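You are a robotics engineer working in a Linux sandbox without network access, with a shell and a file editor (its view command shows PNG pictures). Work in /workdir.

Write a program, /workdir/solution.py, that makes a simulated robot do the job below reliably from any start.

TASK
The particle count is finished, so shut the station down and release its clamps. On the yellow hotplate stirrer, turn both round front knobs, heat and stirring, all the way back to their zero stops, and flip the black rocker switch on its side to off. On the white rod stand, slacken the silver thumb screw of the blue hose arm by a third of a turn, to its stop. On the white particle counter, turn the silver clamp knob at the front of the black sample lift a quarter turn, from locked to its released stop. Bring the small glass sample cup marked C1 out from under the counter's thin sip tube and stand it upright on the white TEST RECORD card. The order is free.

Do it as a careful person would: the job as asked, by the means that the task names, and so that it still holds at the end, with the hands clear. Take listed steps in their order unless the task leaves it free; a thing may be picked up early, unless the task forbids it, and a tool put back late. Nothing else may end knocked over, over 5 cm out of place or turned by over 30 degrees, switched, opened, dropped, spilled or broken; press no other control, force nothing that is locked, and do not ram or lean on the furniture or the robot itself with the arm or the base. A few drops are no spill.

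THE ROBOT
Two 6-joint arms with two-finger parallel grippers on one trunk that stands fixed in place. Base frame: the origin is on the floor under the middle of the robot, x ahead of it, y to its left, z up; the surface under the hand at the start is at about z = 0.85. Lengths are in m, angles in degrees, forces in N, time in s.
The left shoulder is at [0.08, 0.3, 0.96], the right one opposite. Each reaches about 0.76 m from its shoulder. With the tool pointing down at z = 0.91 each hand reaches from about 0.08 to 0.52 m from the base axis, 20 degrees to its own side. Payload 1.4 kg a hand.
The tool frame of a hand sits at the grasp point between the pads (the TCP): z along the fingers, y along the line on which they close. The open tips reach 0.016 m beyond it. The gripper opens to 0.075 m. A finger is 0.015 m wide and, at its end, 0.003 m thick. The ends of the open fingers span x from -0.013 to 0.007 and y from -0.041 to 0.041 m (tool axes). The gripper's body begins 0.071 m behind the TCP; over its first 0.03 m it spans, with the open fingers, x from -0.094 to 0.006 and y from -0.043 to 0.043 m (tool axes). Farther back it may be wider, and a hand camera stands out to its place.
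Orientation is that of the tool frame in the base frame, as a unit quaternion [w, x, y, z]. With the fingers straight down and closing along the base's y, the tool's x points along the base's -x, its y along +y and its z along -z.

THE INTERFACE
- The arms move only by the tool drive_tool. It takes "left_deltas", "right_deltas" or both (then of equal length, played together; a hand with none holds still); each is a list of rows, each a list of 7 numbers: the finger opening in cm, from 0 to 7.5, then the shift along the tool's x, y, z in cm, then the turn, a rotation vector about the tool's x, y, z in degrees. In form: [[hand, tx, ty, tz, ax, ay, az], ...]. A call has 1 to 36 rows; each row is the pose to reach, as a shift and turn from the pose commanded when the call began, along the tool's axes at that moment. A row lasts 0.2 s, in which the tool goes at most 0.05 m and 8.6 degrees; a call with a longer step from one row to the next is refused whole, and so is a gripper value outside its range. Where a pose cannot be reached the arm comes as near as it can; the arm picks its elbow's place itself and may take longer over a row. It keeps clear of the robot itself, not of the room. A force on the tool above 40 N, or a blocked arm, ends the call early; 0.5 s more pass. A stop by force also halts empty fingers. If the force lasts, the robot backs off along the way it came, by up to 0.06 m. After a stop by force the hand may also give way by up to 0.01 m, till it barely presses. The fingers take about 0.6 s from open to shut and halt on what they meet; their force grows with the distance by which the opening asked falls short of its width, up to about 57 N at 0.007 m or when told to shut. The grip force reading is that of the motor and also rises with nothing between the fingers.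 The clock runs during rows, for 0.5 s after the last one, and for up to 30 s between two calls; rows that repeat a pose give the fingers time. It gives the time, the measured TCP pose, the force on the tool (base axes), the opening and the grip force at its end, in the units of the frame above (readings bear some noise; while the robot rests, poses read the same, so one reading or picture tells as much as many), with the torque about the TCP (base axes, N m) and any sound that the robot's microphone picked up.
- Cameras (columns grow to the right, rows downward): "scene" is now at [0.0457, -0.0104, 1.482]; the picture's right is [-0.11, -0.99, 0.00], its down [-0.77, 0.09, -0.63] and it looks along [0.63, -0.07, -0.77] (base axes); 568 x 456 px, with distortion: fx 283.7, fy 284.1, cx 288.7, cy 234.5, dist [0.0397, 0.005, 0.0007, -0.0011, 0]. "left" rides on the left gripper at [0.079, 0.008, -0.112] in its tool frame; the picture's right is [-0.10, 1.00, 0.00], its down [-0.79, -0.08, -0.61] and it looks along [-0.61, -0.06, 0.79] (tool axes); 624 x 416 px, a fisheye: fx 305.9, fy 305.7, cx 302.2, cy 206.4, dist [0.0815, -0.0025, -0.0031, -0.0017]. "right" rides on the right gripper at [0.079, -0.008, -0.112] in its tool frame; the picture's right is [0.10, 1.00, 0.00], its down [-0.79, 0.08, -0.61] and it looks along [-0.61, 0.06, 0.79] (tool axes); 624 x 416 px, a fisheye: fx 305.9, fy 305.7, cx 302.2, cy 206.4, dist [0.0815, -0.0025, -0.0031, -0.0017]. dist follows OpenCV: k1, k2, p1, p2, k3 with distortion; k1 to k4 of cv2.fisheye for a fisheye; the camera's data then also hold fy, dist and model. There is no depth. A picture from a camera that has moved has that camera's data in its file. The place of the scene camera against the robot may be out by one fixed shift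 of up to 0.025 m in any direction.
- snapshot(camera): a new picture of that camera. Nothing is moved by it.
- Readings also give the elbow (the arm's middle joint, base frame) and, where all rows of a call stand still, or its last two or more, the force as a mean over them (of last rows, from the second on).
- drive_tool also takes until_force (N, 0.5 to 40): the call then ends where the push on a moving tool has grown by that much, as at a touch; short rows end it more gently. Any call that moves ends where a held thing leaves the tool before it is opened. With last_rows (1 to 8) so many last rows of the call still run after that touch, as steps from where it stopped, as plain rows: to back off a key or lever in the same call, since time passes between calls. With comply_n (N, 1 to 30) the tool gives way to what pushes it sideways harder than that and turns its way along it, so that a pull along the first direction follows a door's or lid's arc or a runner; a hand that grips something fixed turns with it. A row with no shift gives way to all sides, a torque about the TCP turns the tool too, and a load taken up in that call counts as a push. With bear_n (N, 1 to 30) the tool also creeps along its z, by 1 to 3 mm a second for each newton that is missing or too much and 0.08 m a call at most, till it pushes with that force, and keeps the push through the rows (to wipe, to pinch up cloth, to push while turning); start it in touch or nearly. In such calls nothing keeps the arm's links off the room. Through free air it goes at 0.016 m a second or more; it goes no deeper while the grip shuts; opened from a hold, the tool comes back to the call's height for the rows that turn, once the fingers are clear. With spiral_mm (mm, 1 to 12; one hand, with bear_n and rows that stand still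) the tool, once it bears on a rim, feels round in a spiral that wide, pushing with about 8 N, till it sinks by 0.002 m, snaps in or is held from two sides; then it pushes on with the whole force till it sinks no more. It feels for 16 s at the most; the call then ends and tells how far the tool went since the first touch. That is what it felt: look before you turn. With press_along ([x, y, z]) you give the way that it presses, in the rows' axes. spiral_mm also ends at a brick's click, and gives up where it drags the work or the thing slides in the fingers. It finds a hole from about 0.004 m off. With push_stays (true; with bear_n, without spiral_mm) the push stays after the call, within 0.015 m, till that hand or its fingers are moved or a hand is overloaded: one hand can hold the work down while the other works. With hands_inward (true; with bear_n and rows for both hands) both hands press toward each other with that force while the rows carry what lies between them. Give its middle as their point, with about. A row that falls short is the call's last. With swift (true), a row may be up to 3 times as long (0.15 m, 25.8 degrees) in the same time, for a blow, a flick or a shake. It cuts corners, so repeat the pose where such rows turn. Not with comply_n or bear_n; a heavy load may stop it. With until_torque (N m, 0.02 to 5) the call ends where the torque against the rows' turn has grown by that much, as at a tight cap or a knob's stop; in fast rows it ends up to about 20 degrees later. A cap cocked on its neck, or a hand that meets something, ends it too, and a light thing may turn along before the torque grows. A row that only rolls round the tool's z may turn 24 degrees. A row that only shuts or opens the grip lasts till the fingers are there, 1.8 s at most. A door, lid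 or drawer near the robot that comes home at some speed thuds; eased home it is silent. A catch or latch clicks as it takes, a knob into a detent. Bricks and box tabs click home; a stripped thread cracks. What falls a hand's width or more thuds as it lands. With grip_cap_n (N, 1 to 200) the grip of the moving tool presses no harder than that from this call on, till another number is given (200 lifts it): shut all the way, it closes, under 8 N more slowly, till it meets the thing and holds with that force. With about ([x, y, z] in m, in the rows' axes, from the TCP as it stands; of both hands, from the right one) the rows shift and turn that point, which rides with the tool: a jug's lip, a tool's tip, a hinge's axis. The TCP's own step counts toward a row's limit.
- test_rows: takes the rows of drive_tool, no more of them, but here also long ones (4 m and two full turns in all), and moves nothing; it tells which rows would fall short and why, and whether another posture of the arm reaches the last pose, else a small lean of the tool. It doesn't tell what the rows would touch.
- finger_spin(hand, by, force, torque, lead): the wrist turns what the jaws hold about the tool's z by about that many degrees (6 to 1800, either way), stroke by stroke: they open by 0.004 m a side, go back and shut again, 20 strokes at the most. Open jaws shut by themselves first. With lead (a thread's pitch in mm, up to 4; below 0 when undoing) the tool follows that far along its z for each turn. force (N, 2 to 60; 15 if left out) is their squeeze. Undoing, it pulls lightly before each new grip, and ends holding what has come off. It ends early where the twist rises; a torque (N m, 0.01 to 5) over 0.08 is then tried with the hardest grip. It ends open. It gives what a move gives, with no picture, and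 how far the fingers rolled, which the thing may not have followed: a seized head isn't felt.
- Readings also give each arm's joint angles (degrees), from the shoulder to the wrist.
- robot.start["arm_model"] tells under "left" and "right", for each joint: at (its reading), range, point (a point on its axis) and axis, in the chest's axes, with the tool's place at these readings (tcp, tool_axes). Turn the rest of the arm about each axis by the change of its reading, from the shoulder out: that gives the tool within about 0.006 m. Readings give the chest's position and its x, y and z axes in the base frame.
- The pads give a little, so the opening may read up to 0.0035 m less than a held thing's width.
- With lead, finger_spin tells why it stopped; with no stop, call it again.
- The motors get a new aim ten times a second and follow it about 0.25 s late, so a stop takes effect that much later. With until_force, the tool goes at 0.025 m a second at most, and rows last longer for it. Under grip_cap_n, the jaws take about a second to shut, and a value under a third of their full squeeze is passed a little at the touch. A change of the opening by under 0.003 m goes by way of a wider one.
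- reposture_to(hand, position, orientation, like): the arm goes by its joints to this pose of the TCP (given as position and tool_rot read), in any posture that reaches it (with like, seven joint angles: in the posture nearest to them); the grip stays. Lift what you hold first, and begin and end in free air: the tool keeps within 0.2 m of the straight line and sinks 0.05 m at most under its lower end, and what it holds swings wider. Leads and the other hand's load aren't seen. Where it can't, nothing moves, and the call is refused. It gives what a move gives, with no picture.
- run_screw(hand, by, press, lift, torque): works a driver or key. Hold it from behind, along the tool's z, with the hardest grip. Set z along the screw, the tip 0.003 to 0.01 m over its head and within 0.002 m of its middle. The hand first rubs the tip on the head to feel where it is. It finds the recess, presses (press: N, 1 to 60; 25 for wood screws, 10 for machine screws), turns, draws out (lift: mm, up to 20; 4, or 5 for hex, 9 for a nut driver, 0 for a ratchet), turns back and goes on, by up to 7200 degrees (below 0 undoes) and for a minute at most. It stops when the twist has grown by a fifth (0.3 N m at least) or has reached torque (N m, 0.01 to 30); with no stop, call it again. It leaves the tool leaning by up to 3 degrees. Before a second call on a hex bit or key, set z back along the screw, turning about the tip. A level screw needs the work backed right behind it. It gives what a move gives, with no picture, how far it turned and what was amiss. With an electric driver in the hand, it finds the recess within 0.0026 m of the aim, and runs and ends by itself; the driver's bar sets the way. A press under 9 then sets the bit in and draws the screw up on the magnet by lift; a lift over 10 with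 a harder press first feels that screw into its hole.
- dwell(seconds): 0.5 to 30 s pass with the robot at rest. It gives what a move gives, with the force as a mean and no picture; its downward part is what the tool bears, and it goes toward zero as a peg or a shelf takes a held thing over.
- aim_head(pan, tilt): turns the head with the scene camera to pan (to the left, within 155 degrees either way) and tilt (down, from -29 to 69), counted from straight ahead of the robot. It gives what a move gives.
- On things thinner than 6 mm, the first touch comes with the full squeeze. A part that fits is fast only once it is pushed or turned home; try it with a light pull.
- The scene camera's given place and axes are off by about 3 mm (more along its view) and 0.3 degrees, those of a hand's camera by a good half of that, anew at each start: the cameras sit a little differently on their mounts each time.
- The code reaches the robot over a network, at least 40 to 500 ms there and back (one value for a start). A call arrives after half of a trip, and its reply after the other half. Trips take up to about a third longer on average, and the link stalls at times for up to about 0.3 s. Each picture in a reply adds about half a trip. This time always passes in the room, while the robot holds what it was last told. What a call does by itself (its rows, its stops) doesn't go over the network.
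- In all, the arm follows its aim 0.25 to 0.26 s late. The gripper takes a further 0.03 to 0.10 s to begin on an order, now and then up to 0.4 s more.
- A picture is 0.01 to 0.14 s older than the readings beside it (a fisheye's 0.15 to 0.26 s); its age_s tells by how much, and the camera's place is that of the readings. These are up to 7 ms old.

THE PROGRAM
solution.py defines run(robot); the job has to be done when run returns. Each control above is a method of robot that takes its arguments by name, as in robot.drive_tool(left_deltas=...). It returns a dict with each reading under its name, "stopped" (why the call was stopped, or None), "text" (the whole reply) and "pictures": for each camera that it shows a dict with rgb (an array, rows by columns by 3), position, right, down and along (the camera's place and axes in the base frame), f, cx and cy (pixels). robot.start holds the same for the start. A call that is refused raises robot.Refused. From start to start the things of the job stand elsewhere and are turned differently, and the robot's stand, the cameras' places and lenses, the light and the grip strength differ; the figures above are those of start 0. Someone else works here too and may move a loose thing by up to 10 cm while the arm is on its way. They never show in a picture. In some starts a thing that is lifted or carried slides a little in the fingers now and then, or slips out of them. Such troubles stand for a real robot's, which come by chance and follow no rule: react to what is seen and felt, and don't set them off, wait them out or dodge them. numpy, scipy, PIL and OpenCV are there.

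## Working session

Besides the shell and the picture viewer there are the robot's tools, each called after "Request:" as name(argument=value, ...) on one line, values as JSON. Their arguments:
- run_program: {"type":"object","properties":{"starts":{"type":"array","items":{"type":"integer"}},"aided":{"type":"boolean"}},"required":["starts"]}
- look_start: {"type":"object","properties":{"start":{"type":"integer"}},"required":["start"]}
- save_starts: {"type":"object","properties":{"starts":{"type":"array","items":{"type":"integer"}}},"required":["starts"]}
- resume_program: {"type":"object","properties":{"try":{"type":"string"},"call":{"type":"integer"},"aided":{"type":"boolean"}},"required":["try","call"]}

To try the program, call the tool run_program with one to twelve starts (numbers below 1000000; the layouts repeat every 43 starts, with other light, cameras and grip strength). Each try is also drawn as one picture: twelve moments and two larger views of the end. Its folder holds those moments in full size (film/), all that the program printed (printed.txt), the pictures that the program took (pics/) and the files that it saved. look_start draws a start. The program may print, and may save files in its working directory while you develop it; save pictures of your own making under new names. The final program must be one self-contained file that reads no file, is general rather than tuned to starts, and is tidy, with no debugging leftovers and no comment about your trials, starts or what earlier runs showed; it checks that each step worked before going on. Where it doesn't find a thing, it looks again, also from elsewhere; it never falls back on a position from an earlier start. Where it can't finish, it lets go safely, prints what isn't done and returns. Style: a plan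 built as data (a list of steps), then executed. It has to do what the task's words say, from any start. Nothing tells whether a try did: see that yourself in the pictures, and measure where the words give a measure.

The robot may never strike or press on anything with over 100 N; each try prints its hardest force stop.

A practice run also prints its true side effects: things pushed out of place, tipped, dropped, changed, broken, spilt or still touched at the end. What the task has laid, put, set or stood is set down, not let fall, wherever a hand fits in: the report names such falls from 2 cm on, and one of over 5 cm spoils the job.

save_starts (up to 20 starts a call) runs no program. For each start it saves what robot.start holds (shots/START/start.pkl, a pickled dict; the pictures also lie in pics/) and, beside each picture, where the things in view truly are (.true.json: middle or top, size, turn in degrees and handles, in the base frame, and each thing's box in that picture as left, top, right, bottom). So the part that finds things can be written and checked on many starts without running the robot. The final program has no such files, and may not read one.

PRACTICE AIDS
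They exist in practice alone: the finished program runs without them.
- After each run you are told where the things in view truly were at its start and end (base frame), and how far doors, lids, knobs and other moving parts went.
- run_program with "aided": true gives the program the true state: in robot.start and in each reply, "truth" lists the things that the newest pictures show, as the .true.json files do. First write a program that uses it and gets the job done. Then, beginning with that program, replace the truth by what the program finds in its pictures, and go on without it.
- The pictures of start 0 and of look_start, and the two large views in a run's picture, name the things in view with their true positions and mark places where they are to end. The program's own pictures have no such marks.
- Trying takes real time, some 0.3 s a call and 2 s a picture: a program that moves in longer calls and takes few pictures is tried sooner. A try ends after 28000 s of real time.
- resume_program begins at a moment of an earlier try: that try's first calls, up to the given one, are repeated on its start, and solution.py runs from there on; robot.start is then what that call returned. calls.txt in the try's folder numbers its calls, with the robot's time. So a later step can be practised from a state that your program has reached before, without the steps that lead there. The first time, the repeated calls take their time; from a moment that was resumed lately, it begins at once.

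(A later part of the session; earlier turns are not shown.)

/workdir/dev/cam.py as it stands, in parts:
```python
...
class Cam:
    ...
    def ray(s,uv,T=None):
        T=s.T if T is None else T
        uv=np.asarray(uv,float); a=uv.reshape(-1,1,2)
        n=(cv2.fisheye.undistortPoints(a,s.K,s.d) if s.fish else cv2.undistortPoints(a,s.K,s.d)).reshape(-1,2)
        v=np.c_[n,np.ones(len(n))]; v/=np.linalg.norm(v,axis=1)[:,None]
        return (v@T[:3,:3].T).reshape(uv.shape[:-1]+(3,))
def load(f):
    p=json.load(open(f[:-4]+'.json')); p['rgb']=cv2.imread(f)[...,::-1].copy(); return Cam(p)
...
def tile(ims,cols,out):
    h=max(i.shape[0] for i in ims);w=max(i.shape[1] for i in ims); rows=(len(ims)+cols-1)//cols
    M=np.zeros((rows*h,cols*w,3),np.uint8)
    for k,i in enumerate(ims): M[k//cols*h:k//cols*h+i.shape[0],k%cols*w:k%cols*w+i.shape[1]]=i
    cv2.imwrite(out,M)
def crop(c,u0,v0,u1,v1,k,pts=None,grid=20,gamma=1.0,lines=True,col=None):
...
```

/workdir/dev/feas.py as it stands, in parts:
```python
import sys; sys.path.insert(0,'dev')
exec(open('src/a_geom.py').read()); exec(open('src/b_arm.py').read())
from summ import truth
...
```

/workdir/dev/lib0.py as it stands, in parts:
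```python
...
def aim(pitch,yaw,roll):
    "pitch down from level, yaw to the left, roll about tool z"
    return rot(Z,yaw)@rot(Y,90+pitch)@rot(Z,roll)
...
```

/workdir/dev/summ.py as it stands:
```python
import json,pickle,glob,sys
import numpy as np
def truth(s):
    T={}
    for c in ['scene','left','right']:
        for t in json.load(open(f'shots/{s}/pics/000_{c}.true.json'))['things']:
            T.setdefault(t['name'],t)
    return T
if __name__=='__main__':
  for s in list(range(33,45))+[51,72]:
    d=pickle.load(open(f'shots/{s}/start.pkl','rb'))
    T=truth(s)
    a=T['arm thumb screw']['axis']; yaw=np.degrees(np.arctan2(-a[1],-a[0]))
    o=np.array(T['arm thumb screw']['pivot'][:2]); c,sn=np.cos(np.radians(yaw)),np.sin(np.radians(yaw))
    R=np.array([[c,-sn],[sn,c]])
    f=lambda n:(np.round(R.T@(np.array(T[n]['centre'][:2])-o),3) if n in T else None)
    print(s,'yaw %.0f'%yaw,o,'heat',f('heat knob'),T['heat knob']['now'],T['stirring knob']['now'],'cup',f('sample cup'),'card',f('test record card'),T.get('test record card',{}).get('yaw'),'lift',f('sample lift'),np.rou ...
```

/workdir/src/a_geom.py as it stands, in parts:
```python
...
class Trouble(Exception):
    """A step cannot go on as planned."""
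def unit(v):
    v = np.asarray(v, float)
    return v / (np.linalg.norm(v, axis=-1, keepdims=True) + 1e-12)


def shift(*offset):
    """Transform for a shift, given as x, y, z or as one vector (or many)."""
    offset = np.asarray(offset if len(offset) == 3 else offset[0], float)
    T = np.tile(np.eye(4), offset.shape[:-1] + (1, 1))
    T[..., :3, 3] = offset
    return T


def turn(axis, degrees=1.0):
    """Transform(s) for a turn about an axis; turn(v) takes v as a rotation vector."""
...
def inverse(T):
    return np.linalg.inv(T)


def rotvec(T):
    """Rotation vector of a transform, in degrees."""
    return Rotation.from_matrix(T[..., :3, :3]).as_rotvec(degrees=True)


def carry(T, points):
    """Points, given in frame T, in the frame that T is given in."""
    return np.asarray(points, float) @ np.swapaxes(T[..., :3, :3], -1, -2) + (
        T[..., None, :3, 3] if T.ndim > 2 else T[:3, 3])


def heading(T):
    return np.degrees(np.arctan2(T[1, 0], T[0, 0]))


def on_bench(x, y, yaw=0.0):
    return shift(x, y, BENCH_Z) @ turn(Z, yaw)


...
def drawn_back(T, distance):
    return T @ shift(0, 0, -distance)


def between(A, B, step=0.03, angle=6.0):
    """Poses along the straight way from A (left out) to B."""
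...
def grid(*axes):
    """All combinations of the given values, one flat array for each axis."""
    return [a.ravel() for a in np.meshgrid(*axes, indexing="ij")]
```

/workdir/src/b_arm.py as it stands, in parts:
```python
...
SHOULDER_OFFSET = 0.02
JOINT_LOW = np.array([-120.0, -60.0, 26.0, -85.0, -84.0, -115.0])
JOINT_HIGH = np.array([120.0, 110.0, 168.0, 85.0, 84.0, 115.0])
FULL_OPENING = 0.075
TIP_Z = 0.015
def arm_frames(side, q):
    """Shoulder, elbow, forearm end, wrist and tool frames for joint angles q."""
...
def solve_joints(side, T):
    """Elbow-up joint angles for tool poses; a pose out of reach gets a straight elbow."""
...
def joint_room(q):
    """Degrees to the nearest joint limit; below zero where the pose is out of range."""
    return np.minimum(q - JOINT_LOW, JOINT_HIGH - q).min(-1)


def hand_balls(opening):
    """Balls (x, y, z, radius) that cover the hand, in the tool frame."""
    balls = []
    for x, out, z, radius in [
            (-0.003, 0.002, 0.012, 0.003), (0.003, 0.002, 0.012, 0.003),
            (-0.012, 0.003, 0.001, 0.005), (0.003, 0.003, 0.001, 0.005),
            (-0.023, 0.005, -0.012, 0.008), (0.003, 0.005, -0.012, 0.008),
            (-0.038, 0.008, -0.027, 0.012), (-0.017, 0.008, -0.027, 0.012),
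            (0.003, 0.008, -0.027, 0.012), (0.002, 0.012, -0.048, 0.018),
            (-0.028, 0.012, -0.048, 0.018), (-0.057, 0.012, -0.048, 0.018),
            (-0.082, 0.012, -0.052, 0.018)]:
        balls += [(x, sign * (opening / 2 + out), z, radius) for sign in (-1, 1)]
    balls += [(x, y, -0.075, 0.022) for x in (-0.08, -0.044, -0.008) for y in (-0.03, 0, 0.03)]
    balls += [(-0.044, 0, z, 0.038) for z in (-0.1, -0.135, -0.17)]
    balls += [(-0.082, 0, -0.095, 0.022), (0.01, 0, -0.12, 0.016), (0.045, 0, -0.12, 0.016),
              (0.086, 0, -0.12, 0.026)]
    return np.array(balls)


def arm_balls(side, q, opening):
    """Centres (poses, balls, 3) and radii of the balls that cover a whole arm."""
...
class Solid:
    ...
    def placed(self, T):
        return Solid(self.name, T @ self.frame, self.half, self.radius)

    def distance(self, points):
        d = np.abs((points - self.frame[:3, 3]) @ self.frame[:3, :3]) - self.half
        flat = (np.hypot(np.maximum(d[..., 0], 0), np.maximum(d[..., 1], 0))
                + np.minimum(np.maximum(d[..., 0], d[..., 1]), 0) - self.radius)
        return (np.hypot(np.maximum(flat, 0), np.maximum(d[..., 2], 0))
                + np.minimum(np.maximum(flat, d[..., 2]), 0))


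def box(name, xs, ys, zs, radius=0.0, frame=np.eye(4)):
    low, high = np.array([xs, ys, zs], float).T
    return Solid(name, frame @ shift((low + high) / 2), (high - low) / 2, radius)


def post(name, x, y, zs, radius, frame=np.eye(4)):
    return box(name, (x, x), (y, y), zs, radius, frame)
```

View /workdir/view/a.png

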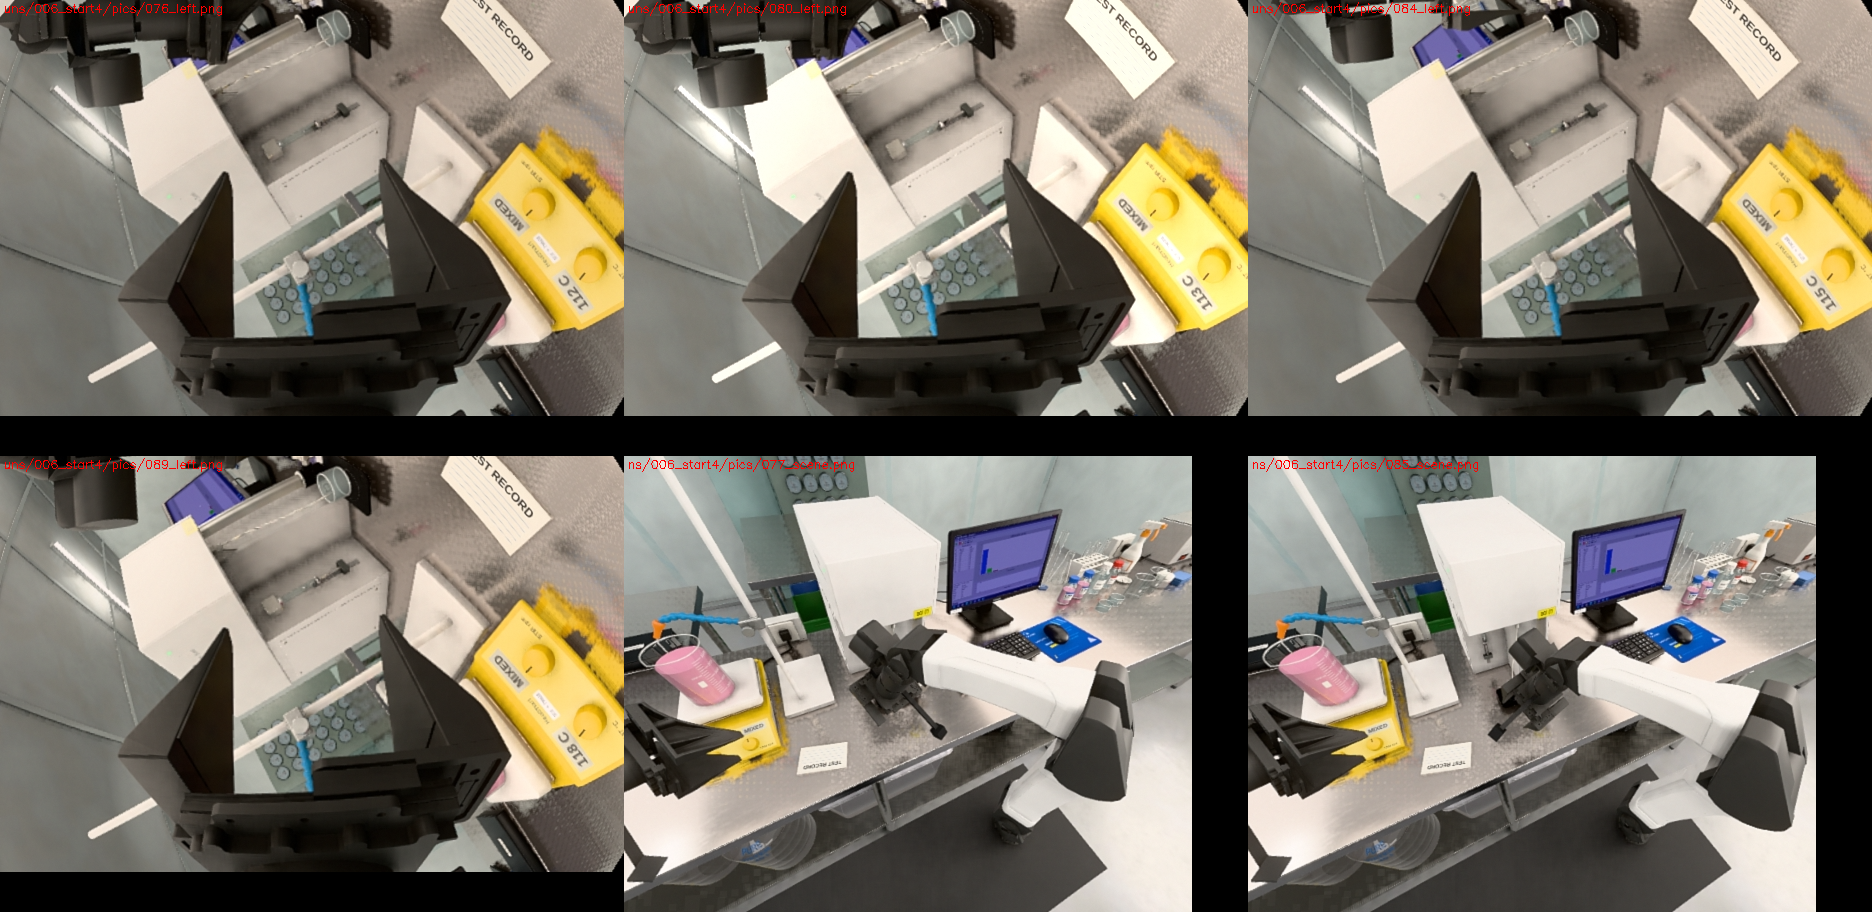

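```bash
cd /workdir && python - <<'E'
s=open('src/b_arm.py').read()
s=s.replace("""(0.045, 0, -0.12, 0.016),
              (0.086, 0, -0.12, 0.026)]""","""(0.045, 0, -0.12, 0.014),
              (0.087, 0, -0.122, 0.021)]""")
s=s.replace("JOINT_LOW = np.array([-120.0, -60.0, 26.0,","JOINT_LOW = np.array([-120.0, -60.0, 20.0,")
s+='''def clearance(side, q, opening, solids):
    """For each posture, the gap between the arm and the nearest solid."""
    centres, radii = arm_balls(side, q, opening)
    return np.min([(solid.distance(centres) - radii).min(-1) for solid in solids], axis=0)


'''
open('src/b_arm.py','w').write(s)
E
cat > src/c_things.py <<'E'
# ---------------------------------------------------------------- the things
# Each thing has a frame on the bench, with x from its front to its back. The
# hotplate's lies between its knobs, the stand's under its thumb screw (and it
# sinks with the hose arm), the counter's under the column of the sample lift.

PANEL = shift(0, 0, 0.043) @ turn(Y, -27.3)
SWITCH_BUTTON = np.array([0.135, 0.107, 0.052])
CUP_RADIUS, CUP_HEIGHT = 0.0285, 0.036
CARD_HALF, CARD_THICKNESS = np.array([0.0635, 0.038]), 0.002
PLATFORM = box("platform", (-0.033, 0.021), (0.030, 0.140), (0, 0.024), 0.015)
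PLATFORM_Z = 0.024
SCREW_Z, HOSE_ARM_DROP = 0.302, 0.068


@dataclass
class Dial:
    """A round control. Its frame lies where it is gripped, with z along its axis, inward."""
    name: str
    device: str
    frame: np.ndarray
    width: float
    travel: float
    squeeze: float
    leans: tuple


KNOB_LEANS = (0, -10, 10, -20, 20, -30, -38)
HEAT_KNOB = Dial("heat knob", "hotplate", PANEL @ shift(0, 0.042, 0.012) @ turn(Y, 180),
                 width=0.0345, travel=270, squeeze=20, leans=KNOB_LEANS)
STIR_KNOB = Dial("stirring knob", "hotplate", PANEL @ shift(0, -0.042, 0.012) @ turn(Y, 180),
                 width=0.0345, travel=270, squeeze=20, leans=KNOB_LEANS)
THUMB_SCREW = Dial("thumb screw", "stand", shift(-0.015, 0, SCREW_Z) @ aim(0),
                   width=0.0247, travel=120, squeeze=28, leans=KNOB_LEANS)
CLAMP_KNOB = Dial("clamp knob", "counter", shift(-0.044, 0, 0.052) @ aim(0),
                  width=0.039, travel=90, squeeze=20, leans=(22, 26, 30, 34, 38, 44))

BENCH = box("bench", (-2, 2), (-2, 2), (0, BENCH_Z))
TRUNK = box("trunk", (-0.1, 0.06), (-0.1, 0.1), (0, 1.6), 0.04)
SOLIDS = {
    "hotplate": [
        box("panel", (-0.032, 0.07), (-0.102, 0.102), (-0.02, 0), frame=PANEL),
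        box("housing", (0.055, 0.33), (-0.102, 0.102), (0, 0.068)),
        box("plate", (0.1, 0.3), (-0.093, 0.093), (0, 0.1)),
        post("beaker", 0.174, 0.009, (0.1, 0.26), 0.058),
        post("heat knob", 0, 0.042, (0, 0.018), 0.0172, PANEL),
        post("stirring knob", 0, -0.042, (0, 0.018), 0.0172, PANEL)],
    "stand": [
        post("rod", 0.012, -0.02, (0, 0.8), 0.0065),
        box("foot", (-0.0375, 0.2075), (-0.115, 0.035), (0, 0.024)),
        box("boss", (0, 0.024), (-0.033, 0.015), (0.291, 0.319)),
        box("hose", (0.006, 0.03), (0.015, 0.16), (0.295, 0.35)),
        post("thumb screw", 0, 0, (-0.004, 0.004), 0.0124, THUMB_SCREW.frame)],
    "counter": [
        PLATFORM,
        post("column", 0, 0, (0, 0.3), 0.018),
        box("head", (-0.015, 0.385), (-0.039, 0.196), (0.282, 0.445)),
        box("body", (0.1, 0.385), (-0.039, 0.196), (0, 0.3)),
        box("body", (0.04, 0.2), (-0.039, 0.086), (0, 0.3)),
        post("tube", -0.005, 0.099, (0.067, 0.13), 0.002),
        box("tube", (-0.005, 0.002), (0.075, 0.099), (0.13, 0.2), 0.002),
        box("tube", (-0.003, 0.005), (0.056, 0.08), (0.2, 0.3), 0.002),
        box("keyboard", (-0.15, 0.04), (-0.57, -0.104), (0, 0.037)),
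        box("monitor", (0.08, 0.3), (-0.75, -0.19), (0, 0.45)),
        post("clamp knob", 0, 0, (-0.007, 0.007), 0.0205, CLAMP_KNOB.frame)],
    "cup": [post("cup", 0, 0, (0, CUP_HEIGHT), CUP_RADIUS)],
    "card": [],
}


E
cat > src/e_hand.py <<'E'
# ---------------------------------------------------------------- moving an arm

FOLDED = np.array([[-30.0, 125.0, 60.0], [-10.0, 100.0, 60.0], [-30.0, 105.0, 30.0]])
TRAVEL_GAP = 0.03


def joint_line(start, end, step=4.0):
    count = int(np.abs(end - start).max() / step) + 1
    return start + np.linspace(0, 1, count + 1)[:, None] * (end - start)


def find_route(side, start, end, opening, solids):
    """Postures between which straight joint moves keep the arm clear, the end included."""
    gaps = np.minimum(TRAVEL_GAP, clearance(side, [start, end], opening, solids) - 0.003)

    def retreats(q):
        T = arm_frames(side, q)[-1]
        poses = [shift(0, 0, up) @ drawn_back(T, back)
                 for up, back in ((0, 0.06), (0.06, 0), (0.06, 0.08), (0.14, 0.08))]
        found = np.r_[solve_joints(side, np.array(poses)),
                      [[q[0], *fold, 0, q[5] * k] for fold in FOLDED for k in (1, 0)]]
        return [q] + list(found[joint_room(found) > 0])

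    def clear(a, b):
        line = joint_line(a, b, 3.0)
        from_ends = [np.abs(line - q).max(1) for q in (start, end)]
        need = np.min([gap + 0.0006 * np.maximum(far - 6, 0)
                       for gap, far in zip(gaps, from_ends)], axis=0)
        return (clearance(side, line, opening, solids) >= np.minimum(need, TRAVEL_GAP)).all()

    outs = [q for q in retreats(start) if clear(start, q)]
    ins = [q for q in retreats(end) if clear(q, end)]
    routes = [np.array([start, a, b, end]) for a in outs for b in ins]
    for route in sorted(routes, key=lambda r: np.linalg.norm(np.diff(r, axis=0), axis=1).sum()):
        if clear(route[1], route[2]):
            return [b for a, b in zip(route, route[1:]) if np.any(a != b)]
    raise Trouble(f"no clear way for the {side} arm")


class Hand:
    """One arm. `aim` is the pose at which it is expected to rest under the present command."""

    def __init__(self, cell, side):
        self.cell, self.side = cell, side
        self.aim = self.pose
        self.grip = FULL_OPENING

    def read(self, name):
        return self.cell.reading[f"{self.side}_{name}"]

    @property
    def pose(self):
        w, x, y, z = self.read("tool_rot")
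        return shift(self.read("position")) @ turn(
            Rotation.from_quat([x, y, z, w]).as_rotvec(degrees=True))

    @property
    def opening(self):
        return self.read("opening")

    @property
    def lag(self):
        """Where the tool is, seen from where it is aimed (base axes)."""
        return self.pose[:3, 3] - self.aim[:3, 3]

    def play(self, poses, **options):
        for first in range(0, len(poses), 36):
            part = np.array(poses[first:first + 36])
            steps = inverse(self.aim) @ part
            rows = np.c_[np.full(len(part), 100 * self.grip), 100 * steps[:, :3, 3], rotvec(steps)]
            self.cell.reading = self.cell.robot.drive_tool(
                **{f"{self.side}_deltas": rows.tolist()}, **options)
            self.aim = part[-1]
            if self.cell.reading["stopped"]:
                self.aim = self.pose
                raise Trouble(f"the {self.side} arm stopped: {self.cell.reading['stopped']}")

    def glide(self, T, step=0.015):
        self.play([*between(self.aim, T, step), T])

    def settle(self, T, step=0.015, tolerance=0.0012, tries=4):
        """Go to T in free air, and take out what the soft joints leave over."""
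        self.aim = self.pose
        for _ in range(tries):
            self.glide(T, step)
            miss = np.linalg.norm(self.lag)
            self.aim = self.pose
            if miss < tolerance:
                return
            if miss > 0.02:
                raise Trouble(f"the {self.side} arm does not get to its place")

    def travel(self, T):
        """Go to T by the joints, round everything that is known."""
        self.aim = self.pose
        q, end = solve_joints(self.side, np.array([self.aim, T]))
        poses = []
        for stop in find_route(self.side, q, end, self.grip, self.cell.solids(self.side)):
            line = arm_frames(self.side, joint_line(q, stop, 0.5))[-1]
            steps = inverse(line[:-1]) @ line[1:]
            rows = np.cumsum(np.maximum(np.linalg.norm(steps[:, :3, 3], axis=1) / 0.034,
                                        np.linalg.norm(rotvec(steps), axis=1) / 6.5))
            marks = np.linspace(0, rows[-1], int(rows[-1]) + 2)[1:-1]
            poses += [*line[1:][np.searchsorted(rows, marks)], line[-1], line[-1]]
            q = stop
        self.play(poses)
        self.aim = self.pose

    def set_fingers(self, opening):
        self.grip = opening
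        self.play([self.aim] * 3)

    def squeeze(self, force):
        self.grip = 0.0
        self.play([self.aim] * 6, grip_cap_n=force)

    def park(self, outward=25.0):
        yaw = outward if self.side == "left" else -outward
        self.travel(arm_frames(self.side, [yaw, -50, 140, 45, 0, 0])[-1])


E
cat > src/f_plans.py <<'E'
# ---------------------------------------------------------------- choosing grasps

FINGER_GAP = 0.011
NEAR, FAR = 0.03, 0.08


def joint_cost(room):
    return 0.6 * np.maximum(12 - room, 0)


def gap_cost(gap):
    return 3000 * np.maximum(0.007 - gap, 0)


def rate(side, poses, opening, solids):
    """Joint room and clearance of tool poses; no clearance is given to one out of reach."""
    q = solve_joints(side, poses)
    room = joint_room(q)
    gap = np.full(len(q), -1.0)
    if (room > 0).any():
        gap[room > 0] = clearance(side, q[room > 0], opening, solids)
    return room, gap


def rate_entry(side, poses, opening, solids):
    """As rate(), for the worst point of a straight way in along the fingers."""
    return np.min([rate(side, drawn_back(poses, back), opening, solids)
                   for back in (0, NEAR / 2, NEAR, FAR)], axis=0)


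@dataclass
class Stroke:
    """One grip on a dial: the tool's pose in the dial's frame, and how far it can turn."""
    side: str
    grasp: np.ndarray
    degrees: float


def plan_stroke(cell, dial, pose, wanted, sides=SIDES, like=None):
    """The best grip for turning a dial anticlockwise by up to `wanted` degrees."""
    rolls = np.arange(180, -180, -5)
    grips = [(lean, tilt, short) for lean in dial.leans
             for tilt, short in ((0, 0.007), (0, 0.0105), (7, 0.009), (-7, 0.009))]
    best, best_cost = None, np.inf
    for side in sides:
        solids = cell.solids(side, {dial.device: pose}, without=[dial.name])
        for lean, tilt, short in grips:
            base_cost = 0.25 * abs(lean) + abs(tilt) + 1500 * (short - 0.007)
            if base_cost > best_cost:
                continue
            grasps = turn(Z, rolls) @ turn(Y, lean) @ turn(X, tilt) @ shift(0, 0, -short)
            poses = pose @ dial.frame @ grasps
            room, gap = rate(side, poses, dial.width, solids)
            held = np.where(gap > 0, joint_cost(room) + gap_cost(gap), np.inf)
            if np.isinf(held).all():
                continue
            room, gap = rate_entry(side, poses, dial.width + 2 * FINGER_GAP, solids)
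            free = np.where(gap > 0, joint_cost(room) + gap_cost(gap), np.inf)
            if like is not None:
                base_cost = base_cost + 0.3 * np.linalg.norm(rotvec(inverse(like) @ grasps), axis=1)
            for count in range(int(np.ceil(wanted / 5)), 1, -1):
                costs = np.max([np.roll(held, -k) for k in range(count + 1)], axis=0)
                costs += np.maximum(free, np.roll(free, -count)) + base_cost
                costs += 0.02 * np.abs(rolls - 2.5 * count)
                if 5 * count < wanted:
                    costs += 25 + 0.6 * (wanted - 5 * count)
                first = np.argmin(costs)
                if costs[first] < best_cost:
                    best_cost = costs[first]
                    best = Stroke(side, grasps[first], min(5 * count, wanted))
    if best is None:
        raise Trouble(f"the {dial.name} is out of reach")
    return best


PRESS_GAP, PRESS_DEPTH = 0.014, 0.016


def plan_press(cell, pose, sides=SIDES):
    """The arm, and the tool's pose on the hotplate, with the shut fingertips on the switch."""
    pitch, yaw = grid(np.arange(25, 61, 5), np.arange(-70, -14, 5))
    touches = shift(SWITCH_BUTTON) @ aim(pitch, yaw) @ shift(0, 0, -TIP_Z)
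    choices = []
    for side in sides:
        solids = cell.solids(side, {"hotplate": pose})
        room, gap = np.min([
            rate(side, pose @ touches, 0, solids),
            rate(side, pose @ shift(0, 3 * PRESS_GAP, 0) @ drawn_back(touches, 0.02),
                 FULL_OPENING, solids)], axis=0)
        room = np.minimum(room, joint_room(
            solve_joints(side, pose @ shift(0, -PRESS_DEPTH, 0) @ touches)))
        costs = joint_cost(room) + gap_cost(gap + 0.003) + 0.2 * np.hypot(pitch - 35, yaw + 50)
        choices += [(costs[k], side, touches[k]) for k in np.flatnonzero((gap > 0) & (room > 0))]
    if not choices:
        raise Trouble("the switch is out of reach")
    return min(choices, key=lambda choice: choice[0])[1:]


CUP_GRIP_Z, CARRY_HEIGHT, LIFT_OFF = 0.024, 0.015, 0.002


@dataclass
class Haul:
    """A move of the cup: the tool's pose on the cup, and the cup's poses after it is gripped."""
    side: str
    grasp: np.ndarray
    way: list
    on_card: bool


def on_platform(counter, cup):
    return PLATFORM.distance(carry(inverse(counter), cup[:3, 3]) * [1, 1, 0] + 0.02 * Z) < 0.004


def plan_haul(cell, counter, cup, sides=SIDES, like=None):
    """The best way to take the cup to the card or, failing that, to a spot from which it can."""
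    pitch, yaw, short = grid([22, 26, 30, 34, 38, 42, 48, 55, 65, 75],
                             np.arange(-80, 81, 8), [0.002, 0.008])
    grasps = turn(Z, yaw) @ shift(-short[:, None] * X + CUP_GRIP_Z * Z) @ aim(pitch)
    cup = shift(cup[:3, 3] - counter[:3, 3]) @ counter
    choices = []
    for side in sides:
        solids = cell.solids(side, {"counter": counter}, without=["cup"])
        room, gap = rate_entry(side, cup @ grasps, FULL_OPENING, solids)
        costs = joint_cost(room) + gap_cost(gap) + 0.15 * abs(pitch - 48) + 400 * short
        costs += 0.05 * np.abs(solve_joints(side, cup @ grasps)[:, 4])
        if like is not None:
            costs += 0.3 * np.linalg.norm(rotvec(inverse(like) @ grasps), axis=1)
        choices += [(costs[k], side, k) for k in np.flatnonzero(gap > 0)]
    choices.sort()
    card = cell.place["card"][:3, 3] + CARD_THICKNESS * Z
    here = carry(inverse(counter), cup[:3, 3])
    goals = [card]
    if on_platform(counter, cup) and here[0] > -0.025:
        goals.append(carry(counter, [-0.032, np.clip(here[1], 0.075, 0.125), here[2]]))
    goals += [np.r_[(card + part * (cup[:3, 3] - card))[:2], BENCH_Z] for part in (0.25, 0.5)]
    for goal in goals:
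        hauls = []
        for cost, side, k in choices:
            if hauls and cost > min(total for total, _ in hauls):
                break
            extra, way = plan_way(cell, side, counter, cup, grasps[k], goal)
            if way:
                hauls.append((cost + extra, Haul(side, grasps[k], way, goal is card)))
        if hauls:
            return min(hauls, key=lambda item: item[0])[1]
    raise Trouble("the cup cannot be taken to the card")


def plan_way(cell, side, counter, cup, grasp, goal):
    """Cost and cup poses of a low, upright carry to `goal`; no poses where there is no way."""
    solids = cell.solids(side, {"counter": counter}, without=["cup"])
    twists = np.arange(-120, 121, 10)
    ends = shift(goal - cup[:3, 3]) @ cup @ turn(Z, twists)
    ends[:, :3, :3] = (turn(Z, heading(cup) + twists))[:, :3, :3]
    room, gap = np.min([rate(side, drawn_back(ends @ grasp, back), FULL_OPENING, solids)
                        for back in (0, 0.06)], axis=0)
    costs = joint_cost(room) + gap_cost(gap) + 0.05 * np.abs(twists)
    way = [cup @ shift(0, 0, LIFT_OFF)]
    if goal[2] > BENCH_Z + PLATFORM_Z / 2:
        end = shift(goal - cup[:3, 3]) @ cup
        way += [end @ shift(0, 0, LIFT_OFF), end]
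        return 0.0, way if way_is_clear(side, way, grasp, solids) else []
    if on_platform(counter, cup):
        out = -carry(inverse(counter), cup[:3, 3])[0] - 0.048 - CUP_RADIUS - 0.015
        way.append(way[0] @ shift(out, 0, 0))
    way.append(shift(0, 0, BENCH_Z + CARRY_HEIGHT - way[-1][2, 3]) @ way[-1])
    for k in [k for k in np.argsort(costs) if gap[k] > 0][:3]:
        above = shift(0, 0, BENCH_Z + CARRY_HEIGHT - goal[2]) @ ends[k]
        if way_is_clear(side, way + [above], grasp, solids):
            return costs[k], way + [above, ends[k]]
    return 0.0, []


def way_is_clear(side, way, grasp, solids):
    cups = np.concatenate([between(a, b, 0.015) for a, b in zip(way, way[1:])])
    if rate(side, cups @ grasp, 2 * CUP_RADIUS, solids)[1].min() <= 0:
        return False
    middles = cups[:, :3, 3] + CUP_HEIGHT / 2 * Z
    return all(solid.distance(middles).min() > CUP_RADIUS for solid in solids
               if solid.name not in ("bench", "platform", "tube"))


def plan_views(cell, side, pose, sight):
    """Tool poses from which the hand camera sees a thing well, the best first."""
    pitch, yaw, roll, back = grid(
        sight.pitch + np.array([0, 12, -12, 24, -24]), sight.yaw + np.arange(-60, 61, 15),
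        [0, 25, -25], sight.back + np.array([0, 0.04, 0.08, -0.03]))
    poses = pose @ shift(sight.point) @ aim(pitch, yaw, roll) @ shift(-back[:, None] * Z)
    room, gap = rate(side, poses, FULL_OPENING, cell.solids(side))
    costs = (0.5 * np.abs(pitch - sight.pitch) + 0.35 * np.abs(yaw - sight.yaw)
             + 0.3 * np.abs(roll) + 200 * np.abs(back - sight.back) + joint_cost(room))
    views = []
    for k in np.argsort(costs):
        if gap[k] > 0.04 and all(np.linalg.norm(rotvec(inverse(T) @ poses[k])) > 20
                                 for _, T in views):
            views.append((costs[k], poses[k]))
            if len(views) == 4:
                break
    return views


E
cat > dev/plantest.py <<'E'
import sys,time,glob; sys.path.insert(0,'dev')
for f in ['a_geom','b_arm','c_things','e_hand','f_plans']: exec(open(f'src/{f}.py').read())
from summ import truth
np.set_printoptions(precision=3,suppress=True,linewidth=170)
def places(s):
    T=truth(s); a=T['arm thumb screw']['axis']; yaw=np.degrees(np.arctan2(-a[1],-a[0])); St=on_bench(*T['arm thumb screw']['pivot'][:2],yaw)
    P={'stand':St,'hotplate':St@shift(-0.117,0.157,0)@turn(Z,2.7),'counter':St@shift(-0.085,-0.386,0)}
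    if 'sample cup' in T: c=T['sample cup']['centre']; P['cup']=shift(c[0],c[1],0.874)
    if 'test record card' in T: c=T['test record card']; P['card']=on_bench(*c['centre'][:2],c['yaw'])
    return P
class C:
    def solids(self,side,places={},without=()):
        P={**self.place,**places}
        return [BENCH,TRUNK]+[s.placed(T) for n,T in P.items() for s in SOLIDS[n] if s.name not in without]
def desc(g):
    z=g[:3,2]; return 'lean %.0f roll %.0f short %.1f'%(np.degrees(np.arccos(z[2])),np.degrees(np.arctan2(-g[0,1],g[1,1])),1000*np.linalg.norm(g[:3,3]))
if __name__=='__main__':
  seen=set()
  for s in range(43):
    c=C(); c.place=P=places(s); key=tuple(P['stand'][:2,3])
    if 'd' in sys.argv[1] and key not in seen:
        seen.add(key); print('==',s,np.array(key))
        for d,w in[(HEAT_KNOB,135),(STIR_KNOB,150),(THUMB_SCREW,60),(CLAMP_KNOB,105)]:
            t=time.time()
            try: k=plan_stroke(c,d,P[d.device],w); print('  ',d.name,k.side,k.degrees,desc(k.grasp),'%.1fs'%(time.time()-t))
            except Trouble as e: print('  ',e)
        k=plan_stroke(c,THUMB_SCREW,shift(0,0,-0.068)@P['stand'],85); print('   low',k.side,k.degrees,desc(k.grasp))
        sd,T=plan_press(c,P['hotplate']); print('   press',sd,np.degrees(np.arcsin(-T[2,2])).round(),np.degrees(np.arctan2(T[1,2],T[0,2])).round())
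    if 'c' in sys.argv[1]:
        t=time.time(); out=''
        for i in range(3):
            try: h=plan_haul(c,P['counter'],P['cup'])
            except Trouble as e: out+=str(e); break
            g=h.grasp; e=h.way[-1]@g
            out+=' | %s pitch %.0f yaw %.0f short %.0f -> yaw %.0f card %s'%(h.side,np.degrees(np.arcsin(-g[2,2])),np.degrees(np.arctan2(g[1,2],g[0,2])),1000*np.hypot(*g[:2,3]),np.degrees(np.arctan2(e[1,2],e[0,2])),h.on_card)
            P['cup']=h.way[-1]
            if h.on_card: break
        print(s,out,'%.1fs'%(time.time()-t))
E
python dev/plantest.py d; python dev/plantest.py c
```

```text
== 0 [ 0.67  -0.008]
   heat knob left 135 lean 0 roll 70 short 10.5 0.2s
   stirring knob left 150 lean 0 roll 75 short 10.5 0.2s
   thumb screw left 60 lean 0 roll 30 short 7.0 0.1s
   clamp knob right 105 lean 31 roll 54 short 9.0 0.8s
   low left 85 lean 0 roll 45 short 7.0
   press left 25.0 -60.0
== 1 [ 0.503 -0.727]
   heat knob right 135 lean 0 roll 70 short 10.5 0.2s
   stirring knob right 150 lean 0 roll 75 short 10.5 0.2s
   thumb screw right 60 lean 0 roll 30 short 7.0 0.0s
   clamp knob right 70 lean 26 roll 45 short 7.0 0.7s
   low right 85 lean 0 roll 40 short 7.0
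0  | right pitch 38 yaw -40 short 8 -> yaw -40 card True 0.7s
1  | right pitch 38 yaw -16 short 8 -> yaw -61 card True 0.2s
2  | right pitch 38 yaw -48 short 8 -> yaw -48 card True 0.4s
3  | right pitch 38 yaw -48 short 8 -> yaw -48 card True 0.6s
4  | right pitch 30 yaw -16 short 8 -> yaw -16 card False | right pitch 38 yaw -8 short 8 -> yaw 12 card True 1.1s
5  | right pitch 38 yaw 8 short 8 -> yaw 8 card True 0.2s
6  | right pitch 38 yaw -24 short 2 -> yaw -24 card True 0.1s
7  | right pitch 34 yaw -56 short 8 -> yaw -36 card True 0.3s
8  | right pitch 38 yaw -64 short 8 -> yaw -64 card True 0.3s
9  | right pitch 26 yaw -8 short 8 -> yaw -8 card False | right pitch 38 yaw -8 short 2 -> yaw -8 card True 0.8s
10  | right pitch 38 yaw -24 short 2 -> yaw -24 card True 0.2s
11  | right pitch 34 yaw -48 short 8 -> yaw -38 card True 0.6s
12  | right pitch 38 yaw -24 short 2 -> yaw -24 card True 0.2s
13  | right pitch 38 yaw 0 short 8 -> yaw 0 card True 0.5s
14 the cup cannot be taken to the card 0.1s
15  | right pitch 26 yaw -8 short 8 -> yaw -8 card False | right pitch 42 yaw -8 short 2 -> yaw -8 card True 0.5s
16 the cup cannot be taken to the card 0.3s
17  | right pitch 34 yaw -56 short 8 -> yaw -36 card True 0.4s
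18  | right pitch 38 yaw -48 short 8 -> yaw -28 card True 0.2s
19  | right pitch 26 yaw -16 short 8 -> yaw -16 card False | right pitch 38 yaw -8 short 8 -> yaw -8 card True 0.4s
20  | right pitch 34 yaw -40 short 8 -> yaw -40 card True 0.2s
21 the cup cannot be taken to the card 0.1s
22 the cup cannot be taken to the card 0.1s
23  | right pitch 38 yaw -56 short 8 -> yaw -56 card True 0.4s
24 the cup cannot be taken to the card 0.2s
25  | right pitch 38 yaw -8 short 2 -> yaw -8 card True 0.1s
26  | right pitch 26 yaw -8 short 8 -> yaw -8 card False | right pitch 38 yaw -8 short 2 -> yaw -8 card True 0.4s
27  | right pitch 38 yaw -32 short 2 -> yaw -32 card True 0.1s
28  | right pitch 38 yaw -24 short 2 -> yaw -24 card True 0.1s
29 the cup cannot be taken to the card 0.2s
30  | right pitch 30 yaw -16 short 8 -> yaw -16 card False | right pitch 38 yaw -8 short 8 -> yaw -8 card True 0.4s
31 the cup cannot be taken to the card 0.1s
32  | right pitch 38 yaw -32 short 2 -> yaw -32 card True 0.2s
33  | right pitch 34 yaw -16 short 8 -> yaw -16 card True 0.2s
34  | right pitch 26 yaw -16 short 8 -> yaw -16 card False | right pitch 38 yaw -8 short 8 -> yaw -8 card True 0.3s
35  | right pitch 38 yaw -40 short 8 -> yaw -40 card True 0.3s
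36  | right pitch 38 yaw 8 short 8 -> yaw 8 card True 0.2s
37  | right pitch 34 yaw -16 short 8 -> yaw -16 card True 0.3s
38  | right pitch 30 yaw -8 short 8 -> yaw -8 card False | right pitch 42 yaw -8 short 2 -> yaw -8 card True 0.5s
39  | right pitch 34 yaw -56 short 8 -> yaw -46 card True 0.4s
40  | right pitch 38 yaw -16 short 8 -> yaw -16 card True 0.2s
41  | right pitch 38 yaw -24 short 8 -> yaw -24 card True 0.2s
42  | right pitch 38 yaw 0 short 8 -> yaw 0 card True 0.5sTraceback (most recent call last):
  File "/workdir/dev/plantest.py", line 28, in <module>
    sd,T=plan_press(c,P['hotplate']); print('   press',sd,np.degrees(np.arcsin(-T[2,2])).round(),np.degrees(np.arctan2(T[1,2],T[0,2])).round())
         ~~~~~~~~~~^^^^^^^^^^^^^^^^^
  File "<string>", line 95, in plan_press
Trouble: the switch is out of reach
```

```bash
cd /workdir && cat > dev/t10.py <<'E'
from cam import *
c=load('/workdir/runs/006_start4/pics/063_right.png')
cv2.imwrite('/workdir/view/a.png',crop(c,80,140,520,400,4,gamma=0.45))
c=load('/workdir/runs/007_start4/pics/118_left.png');d=load('/workdir/runs/007_start4/pics/121_left.png');e=load('/workdir/runs/007_start4/pics/123_left.png')
tile([crop(x,0,0,624,416,1.4,gamma=0.5,grid=40,lines=False) for x in(c,d,e)],2,'/workdir/view/b.png')
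E
cd dev && python t10.py
```

```text
(no output)
```

View /workdir/view/a.png

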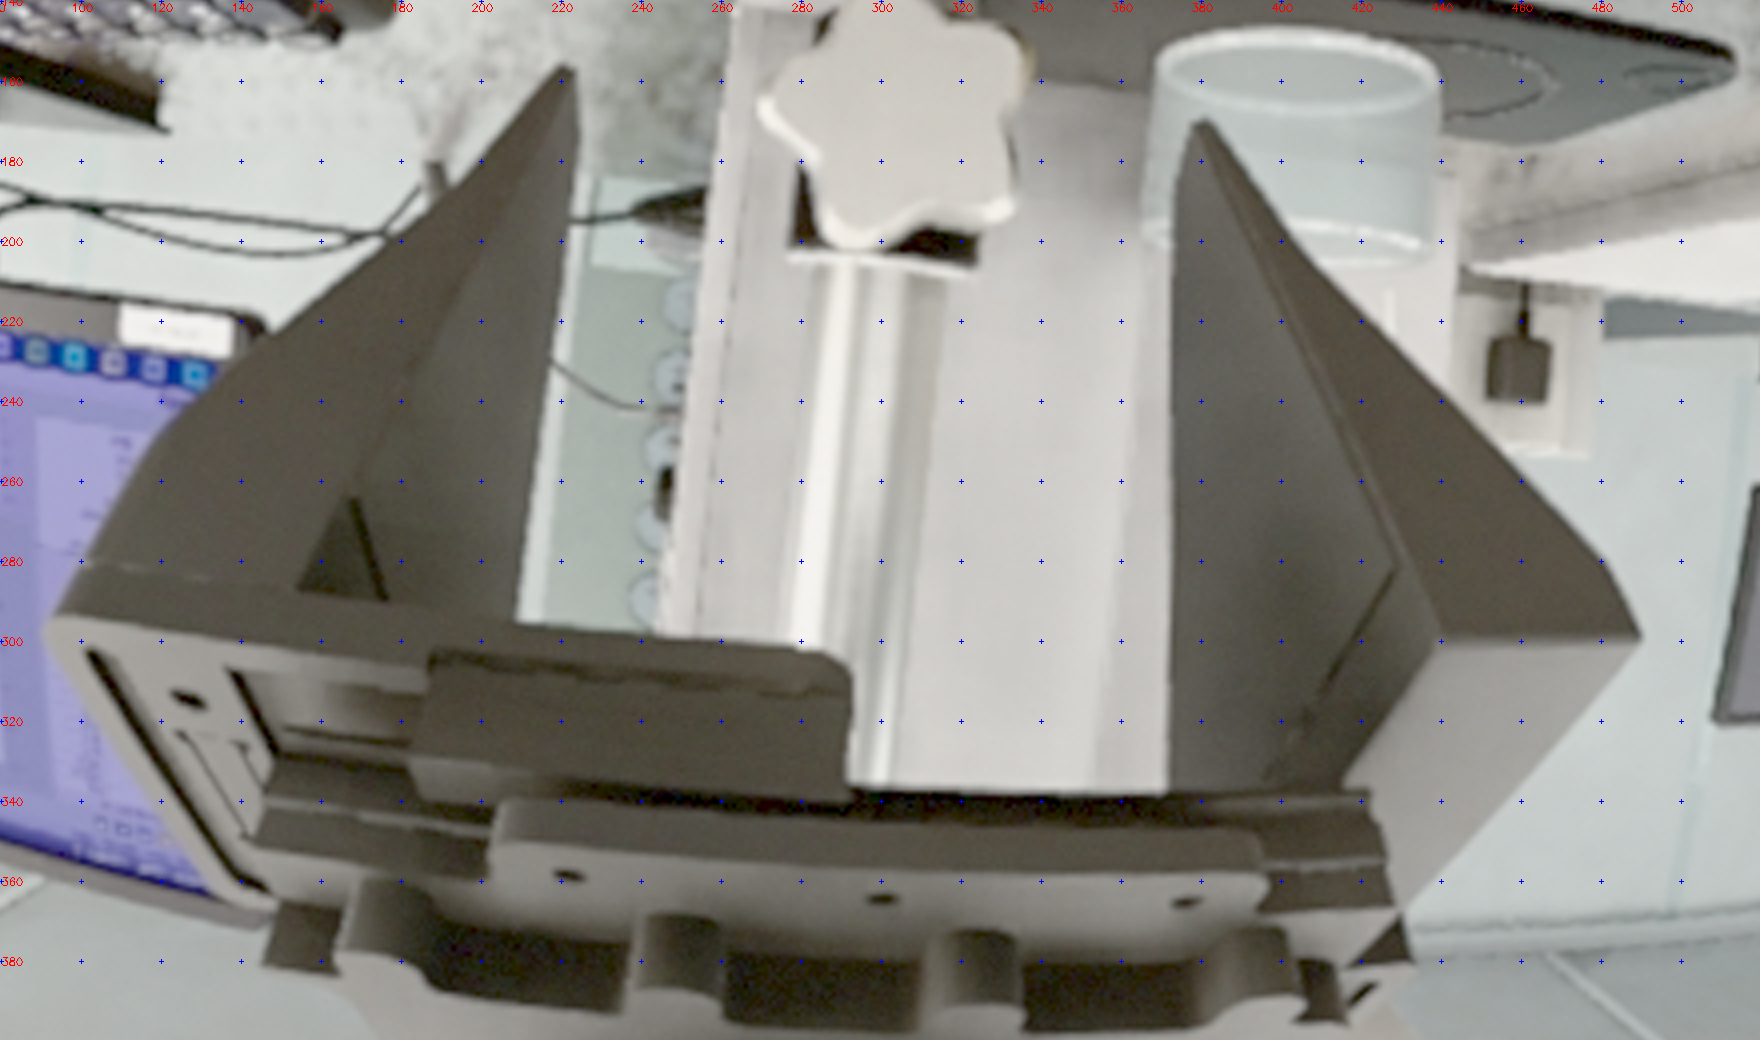

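View /workdir/view/b.png

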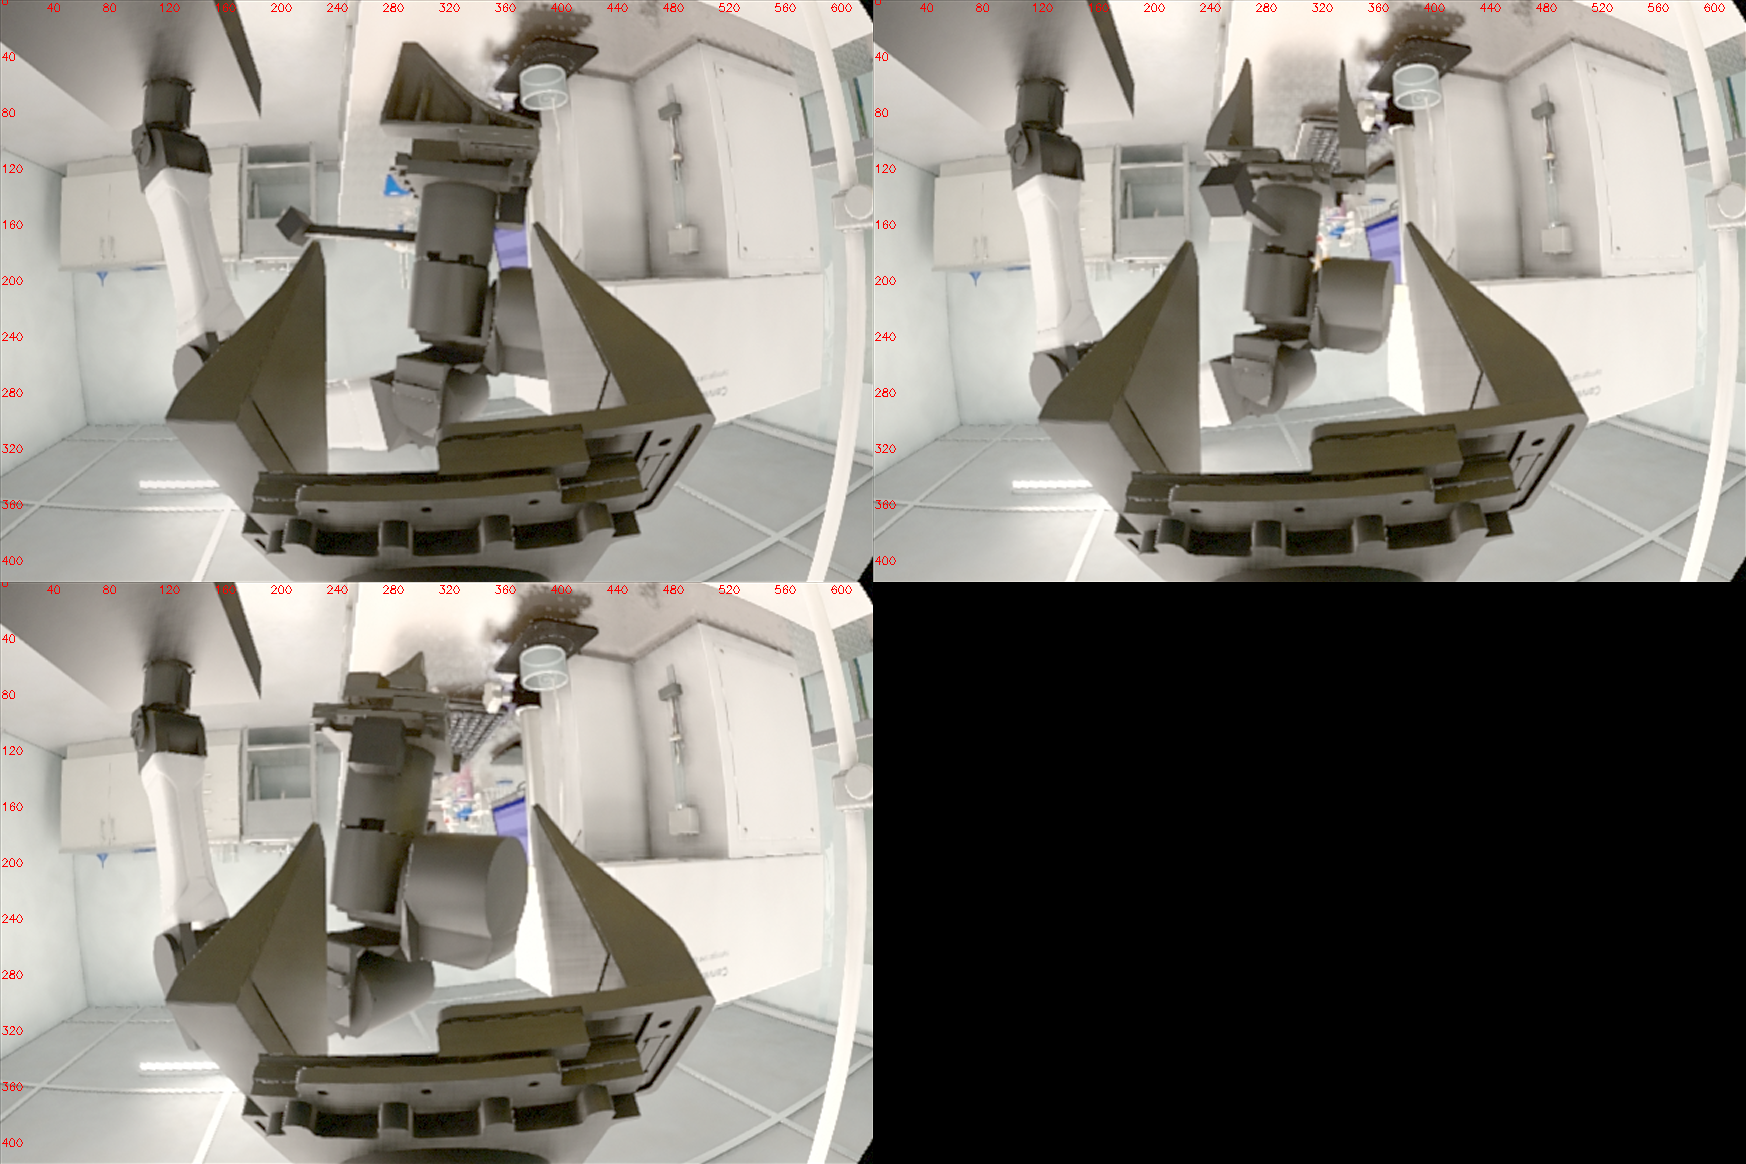

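```bash
cd /workdir && cat > dev/t10.py <<'E'
from cam import *
c=load('/workdir/runs/006_start4/pics/063_right.png')
r=np.array([0.10,1.0,0]);a=unit([-0.61,0.06,0.79]);r=unit(r-a*(r@a));d=np.cross(a,r)
T=pose(np.c_[r,d,a],[0.079,-0.008,-0.112])
def hit(uv,y):
    v=c.ray(uv,T); t=(y-T[1,3])/v[:,1]; return np.round(1000*(T[:3,3]+v*t[:,None]),1)
print('inner +x edge R'); P=hit([(379,171),(385,185),(397,213),(410,243),(428,282),(440,299)],0.0375);print(P)
print('inner -x edge R'); print(hit([(377,174),(374,185),(373,200),(373,230),(373,270),(372,336)],0.0375))
print('inner +x edge L'); print(hit([(222,157),(212,176),(195,208),(180,238),(168,263),(154,287)],-0.0375))
print('inner -x edge L'); print(hit([(223,158),(225,172),(223,195),(217,235),(209,294)],-0.0375))
# outer ridge, on the ruled +x face
for name,uvs in [('R',[(382,170),(393,186),(407,205),(430,228),(455,254),(480,280),(490,299)]),('L',[(219,156),(205,172),(188,191),(160,215),(122,246),(102,280)])]:
  for uv in uvs:
    v=c.ray([uv],T)[0]; ts=np.linspace(0.05,0.2,1500); Q=1000*(T[:3,3]+ts[:,None]*v)
    k=np.argmin(abs(Q[:,0]-np.interp(Q[:,2],P[::-1,2],P[::-1,0]))); print(name,uv,Q[k].round(1))
E
cd dev && python t10.py
```

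```text
inner +x edge R
[[  5.7  37.5  16.5]
 [  6.2  37.5   3.3]
 [  7.2  37.5 -18.5]
 [  8.5  37.5 -37. ]
 [ 10.7  37.5 -56.4]
 [ 13.6  37.5 -65. ]]
inner -x edge R
[[  2.9  37.5  18.2]
 [ -3.8  37.5  18.1]
 [ -9.9  37.5  13.2]
 [-19.3  37.5   0.6]
 [-30.7  37.5 -16.1]
 [-48.1  37.5 -42.5]]
inner +x edge L
[[ 11.2 -37.5   7.4]
 [ 12.6 -37.5 -10.9]
 [ 15.  -37.5 -34.5]
 [ 16.4 -37.5 -50.5]
 [ 17.3 -37.5 -61.1]
 [ 19.6 -37.5 -70.8]]
inner -x edge L
[[  9.7 -37.5   9.2]
 [  0.6 -37.5  11.7]
 [ -8.2 -37.5   4.9]
 [-18.5 -37.5 -12. ]
 [-31.8 -37.5 -35.5]]
R (382, 170) [ 5.7 39.4 17.9]
R (393, 186) [ 6.2 41.4  3.1]
R (407, 205) [  6.9  43.9 -11.9]
R (430, 228) [  7.8  49.1 -27.1]
R (455, 254) [  9.1  53.7 -42.1]
R (480, 280) [ 10.6  57.5 -55.4]
R (490, 299) [ 13.6  55.  -65.3]
L (219, 156) [  5.7 -41.6  17.8]
L (205, 172) [  6.3 -44.2   1.6]
L (188, 191) [  7.  -47.  -14.6]
L (160, 215) [  8.1 -52.4 -31.8]
L (122, 246) [ 10.  -58.4 -50.4]
L (102, 280) [ 13.6 -56.2 -66.9]
```

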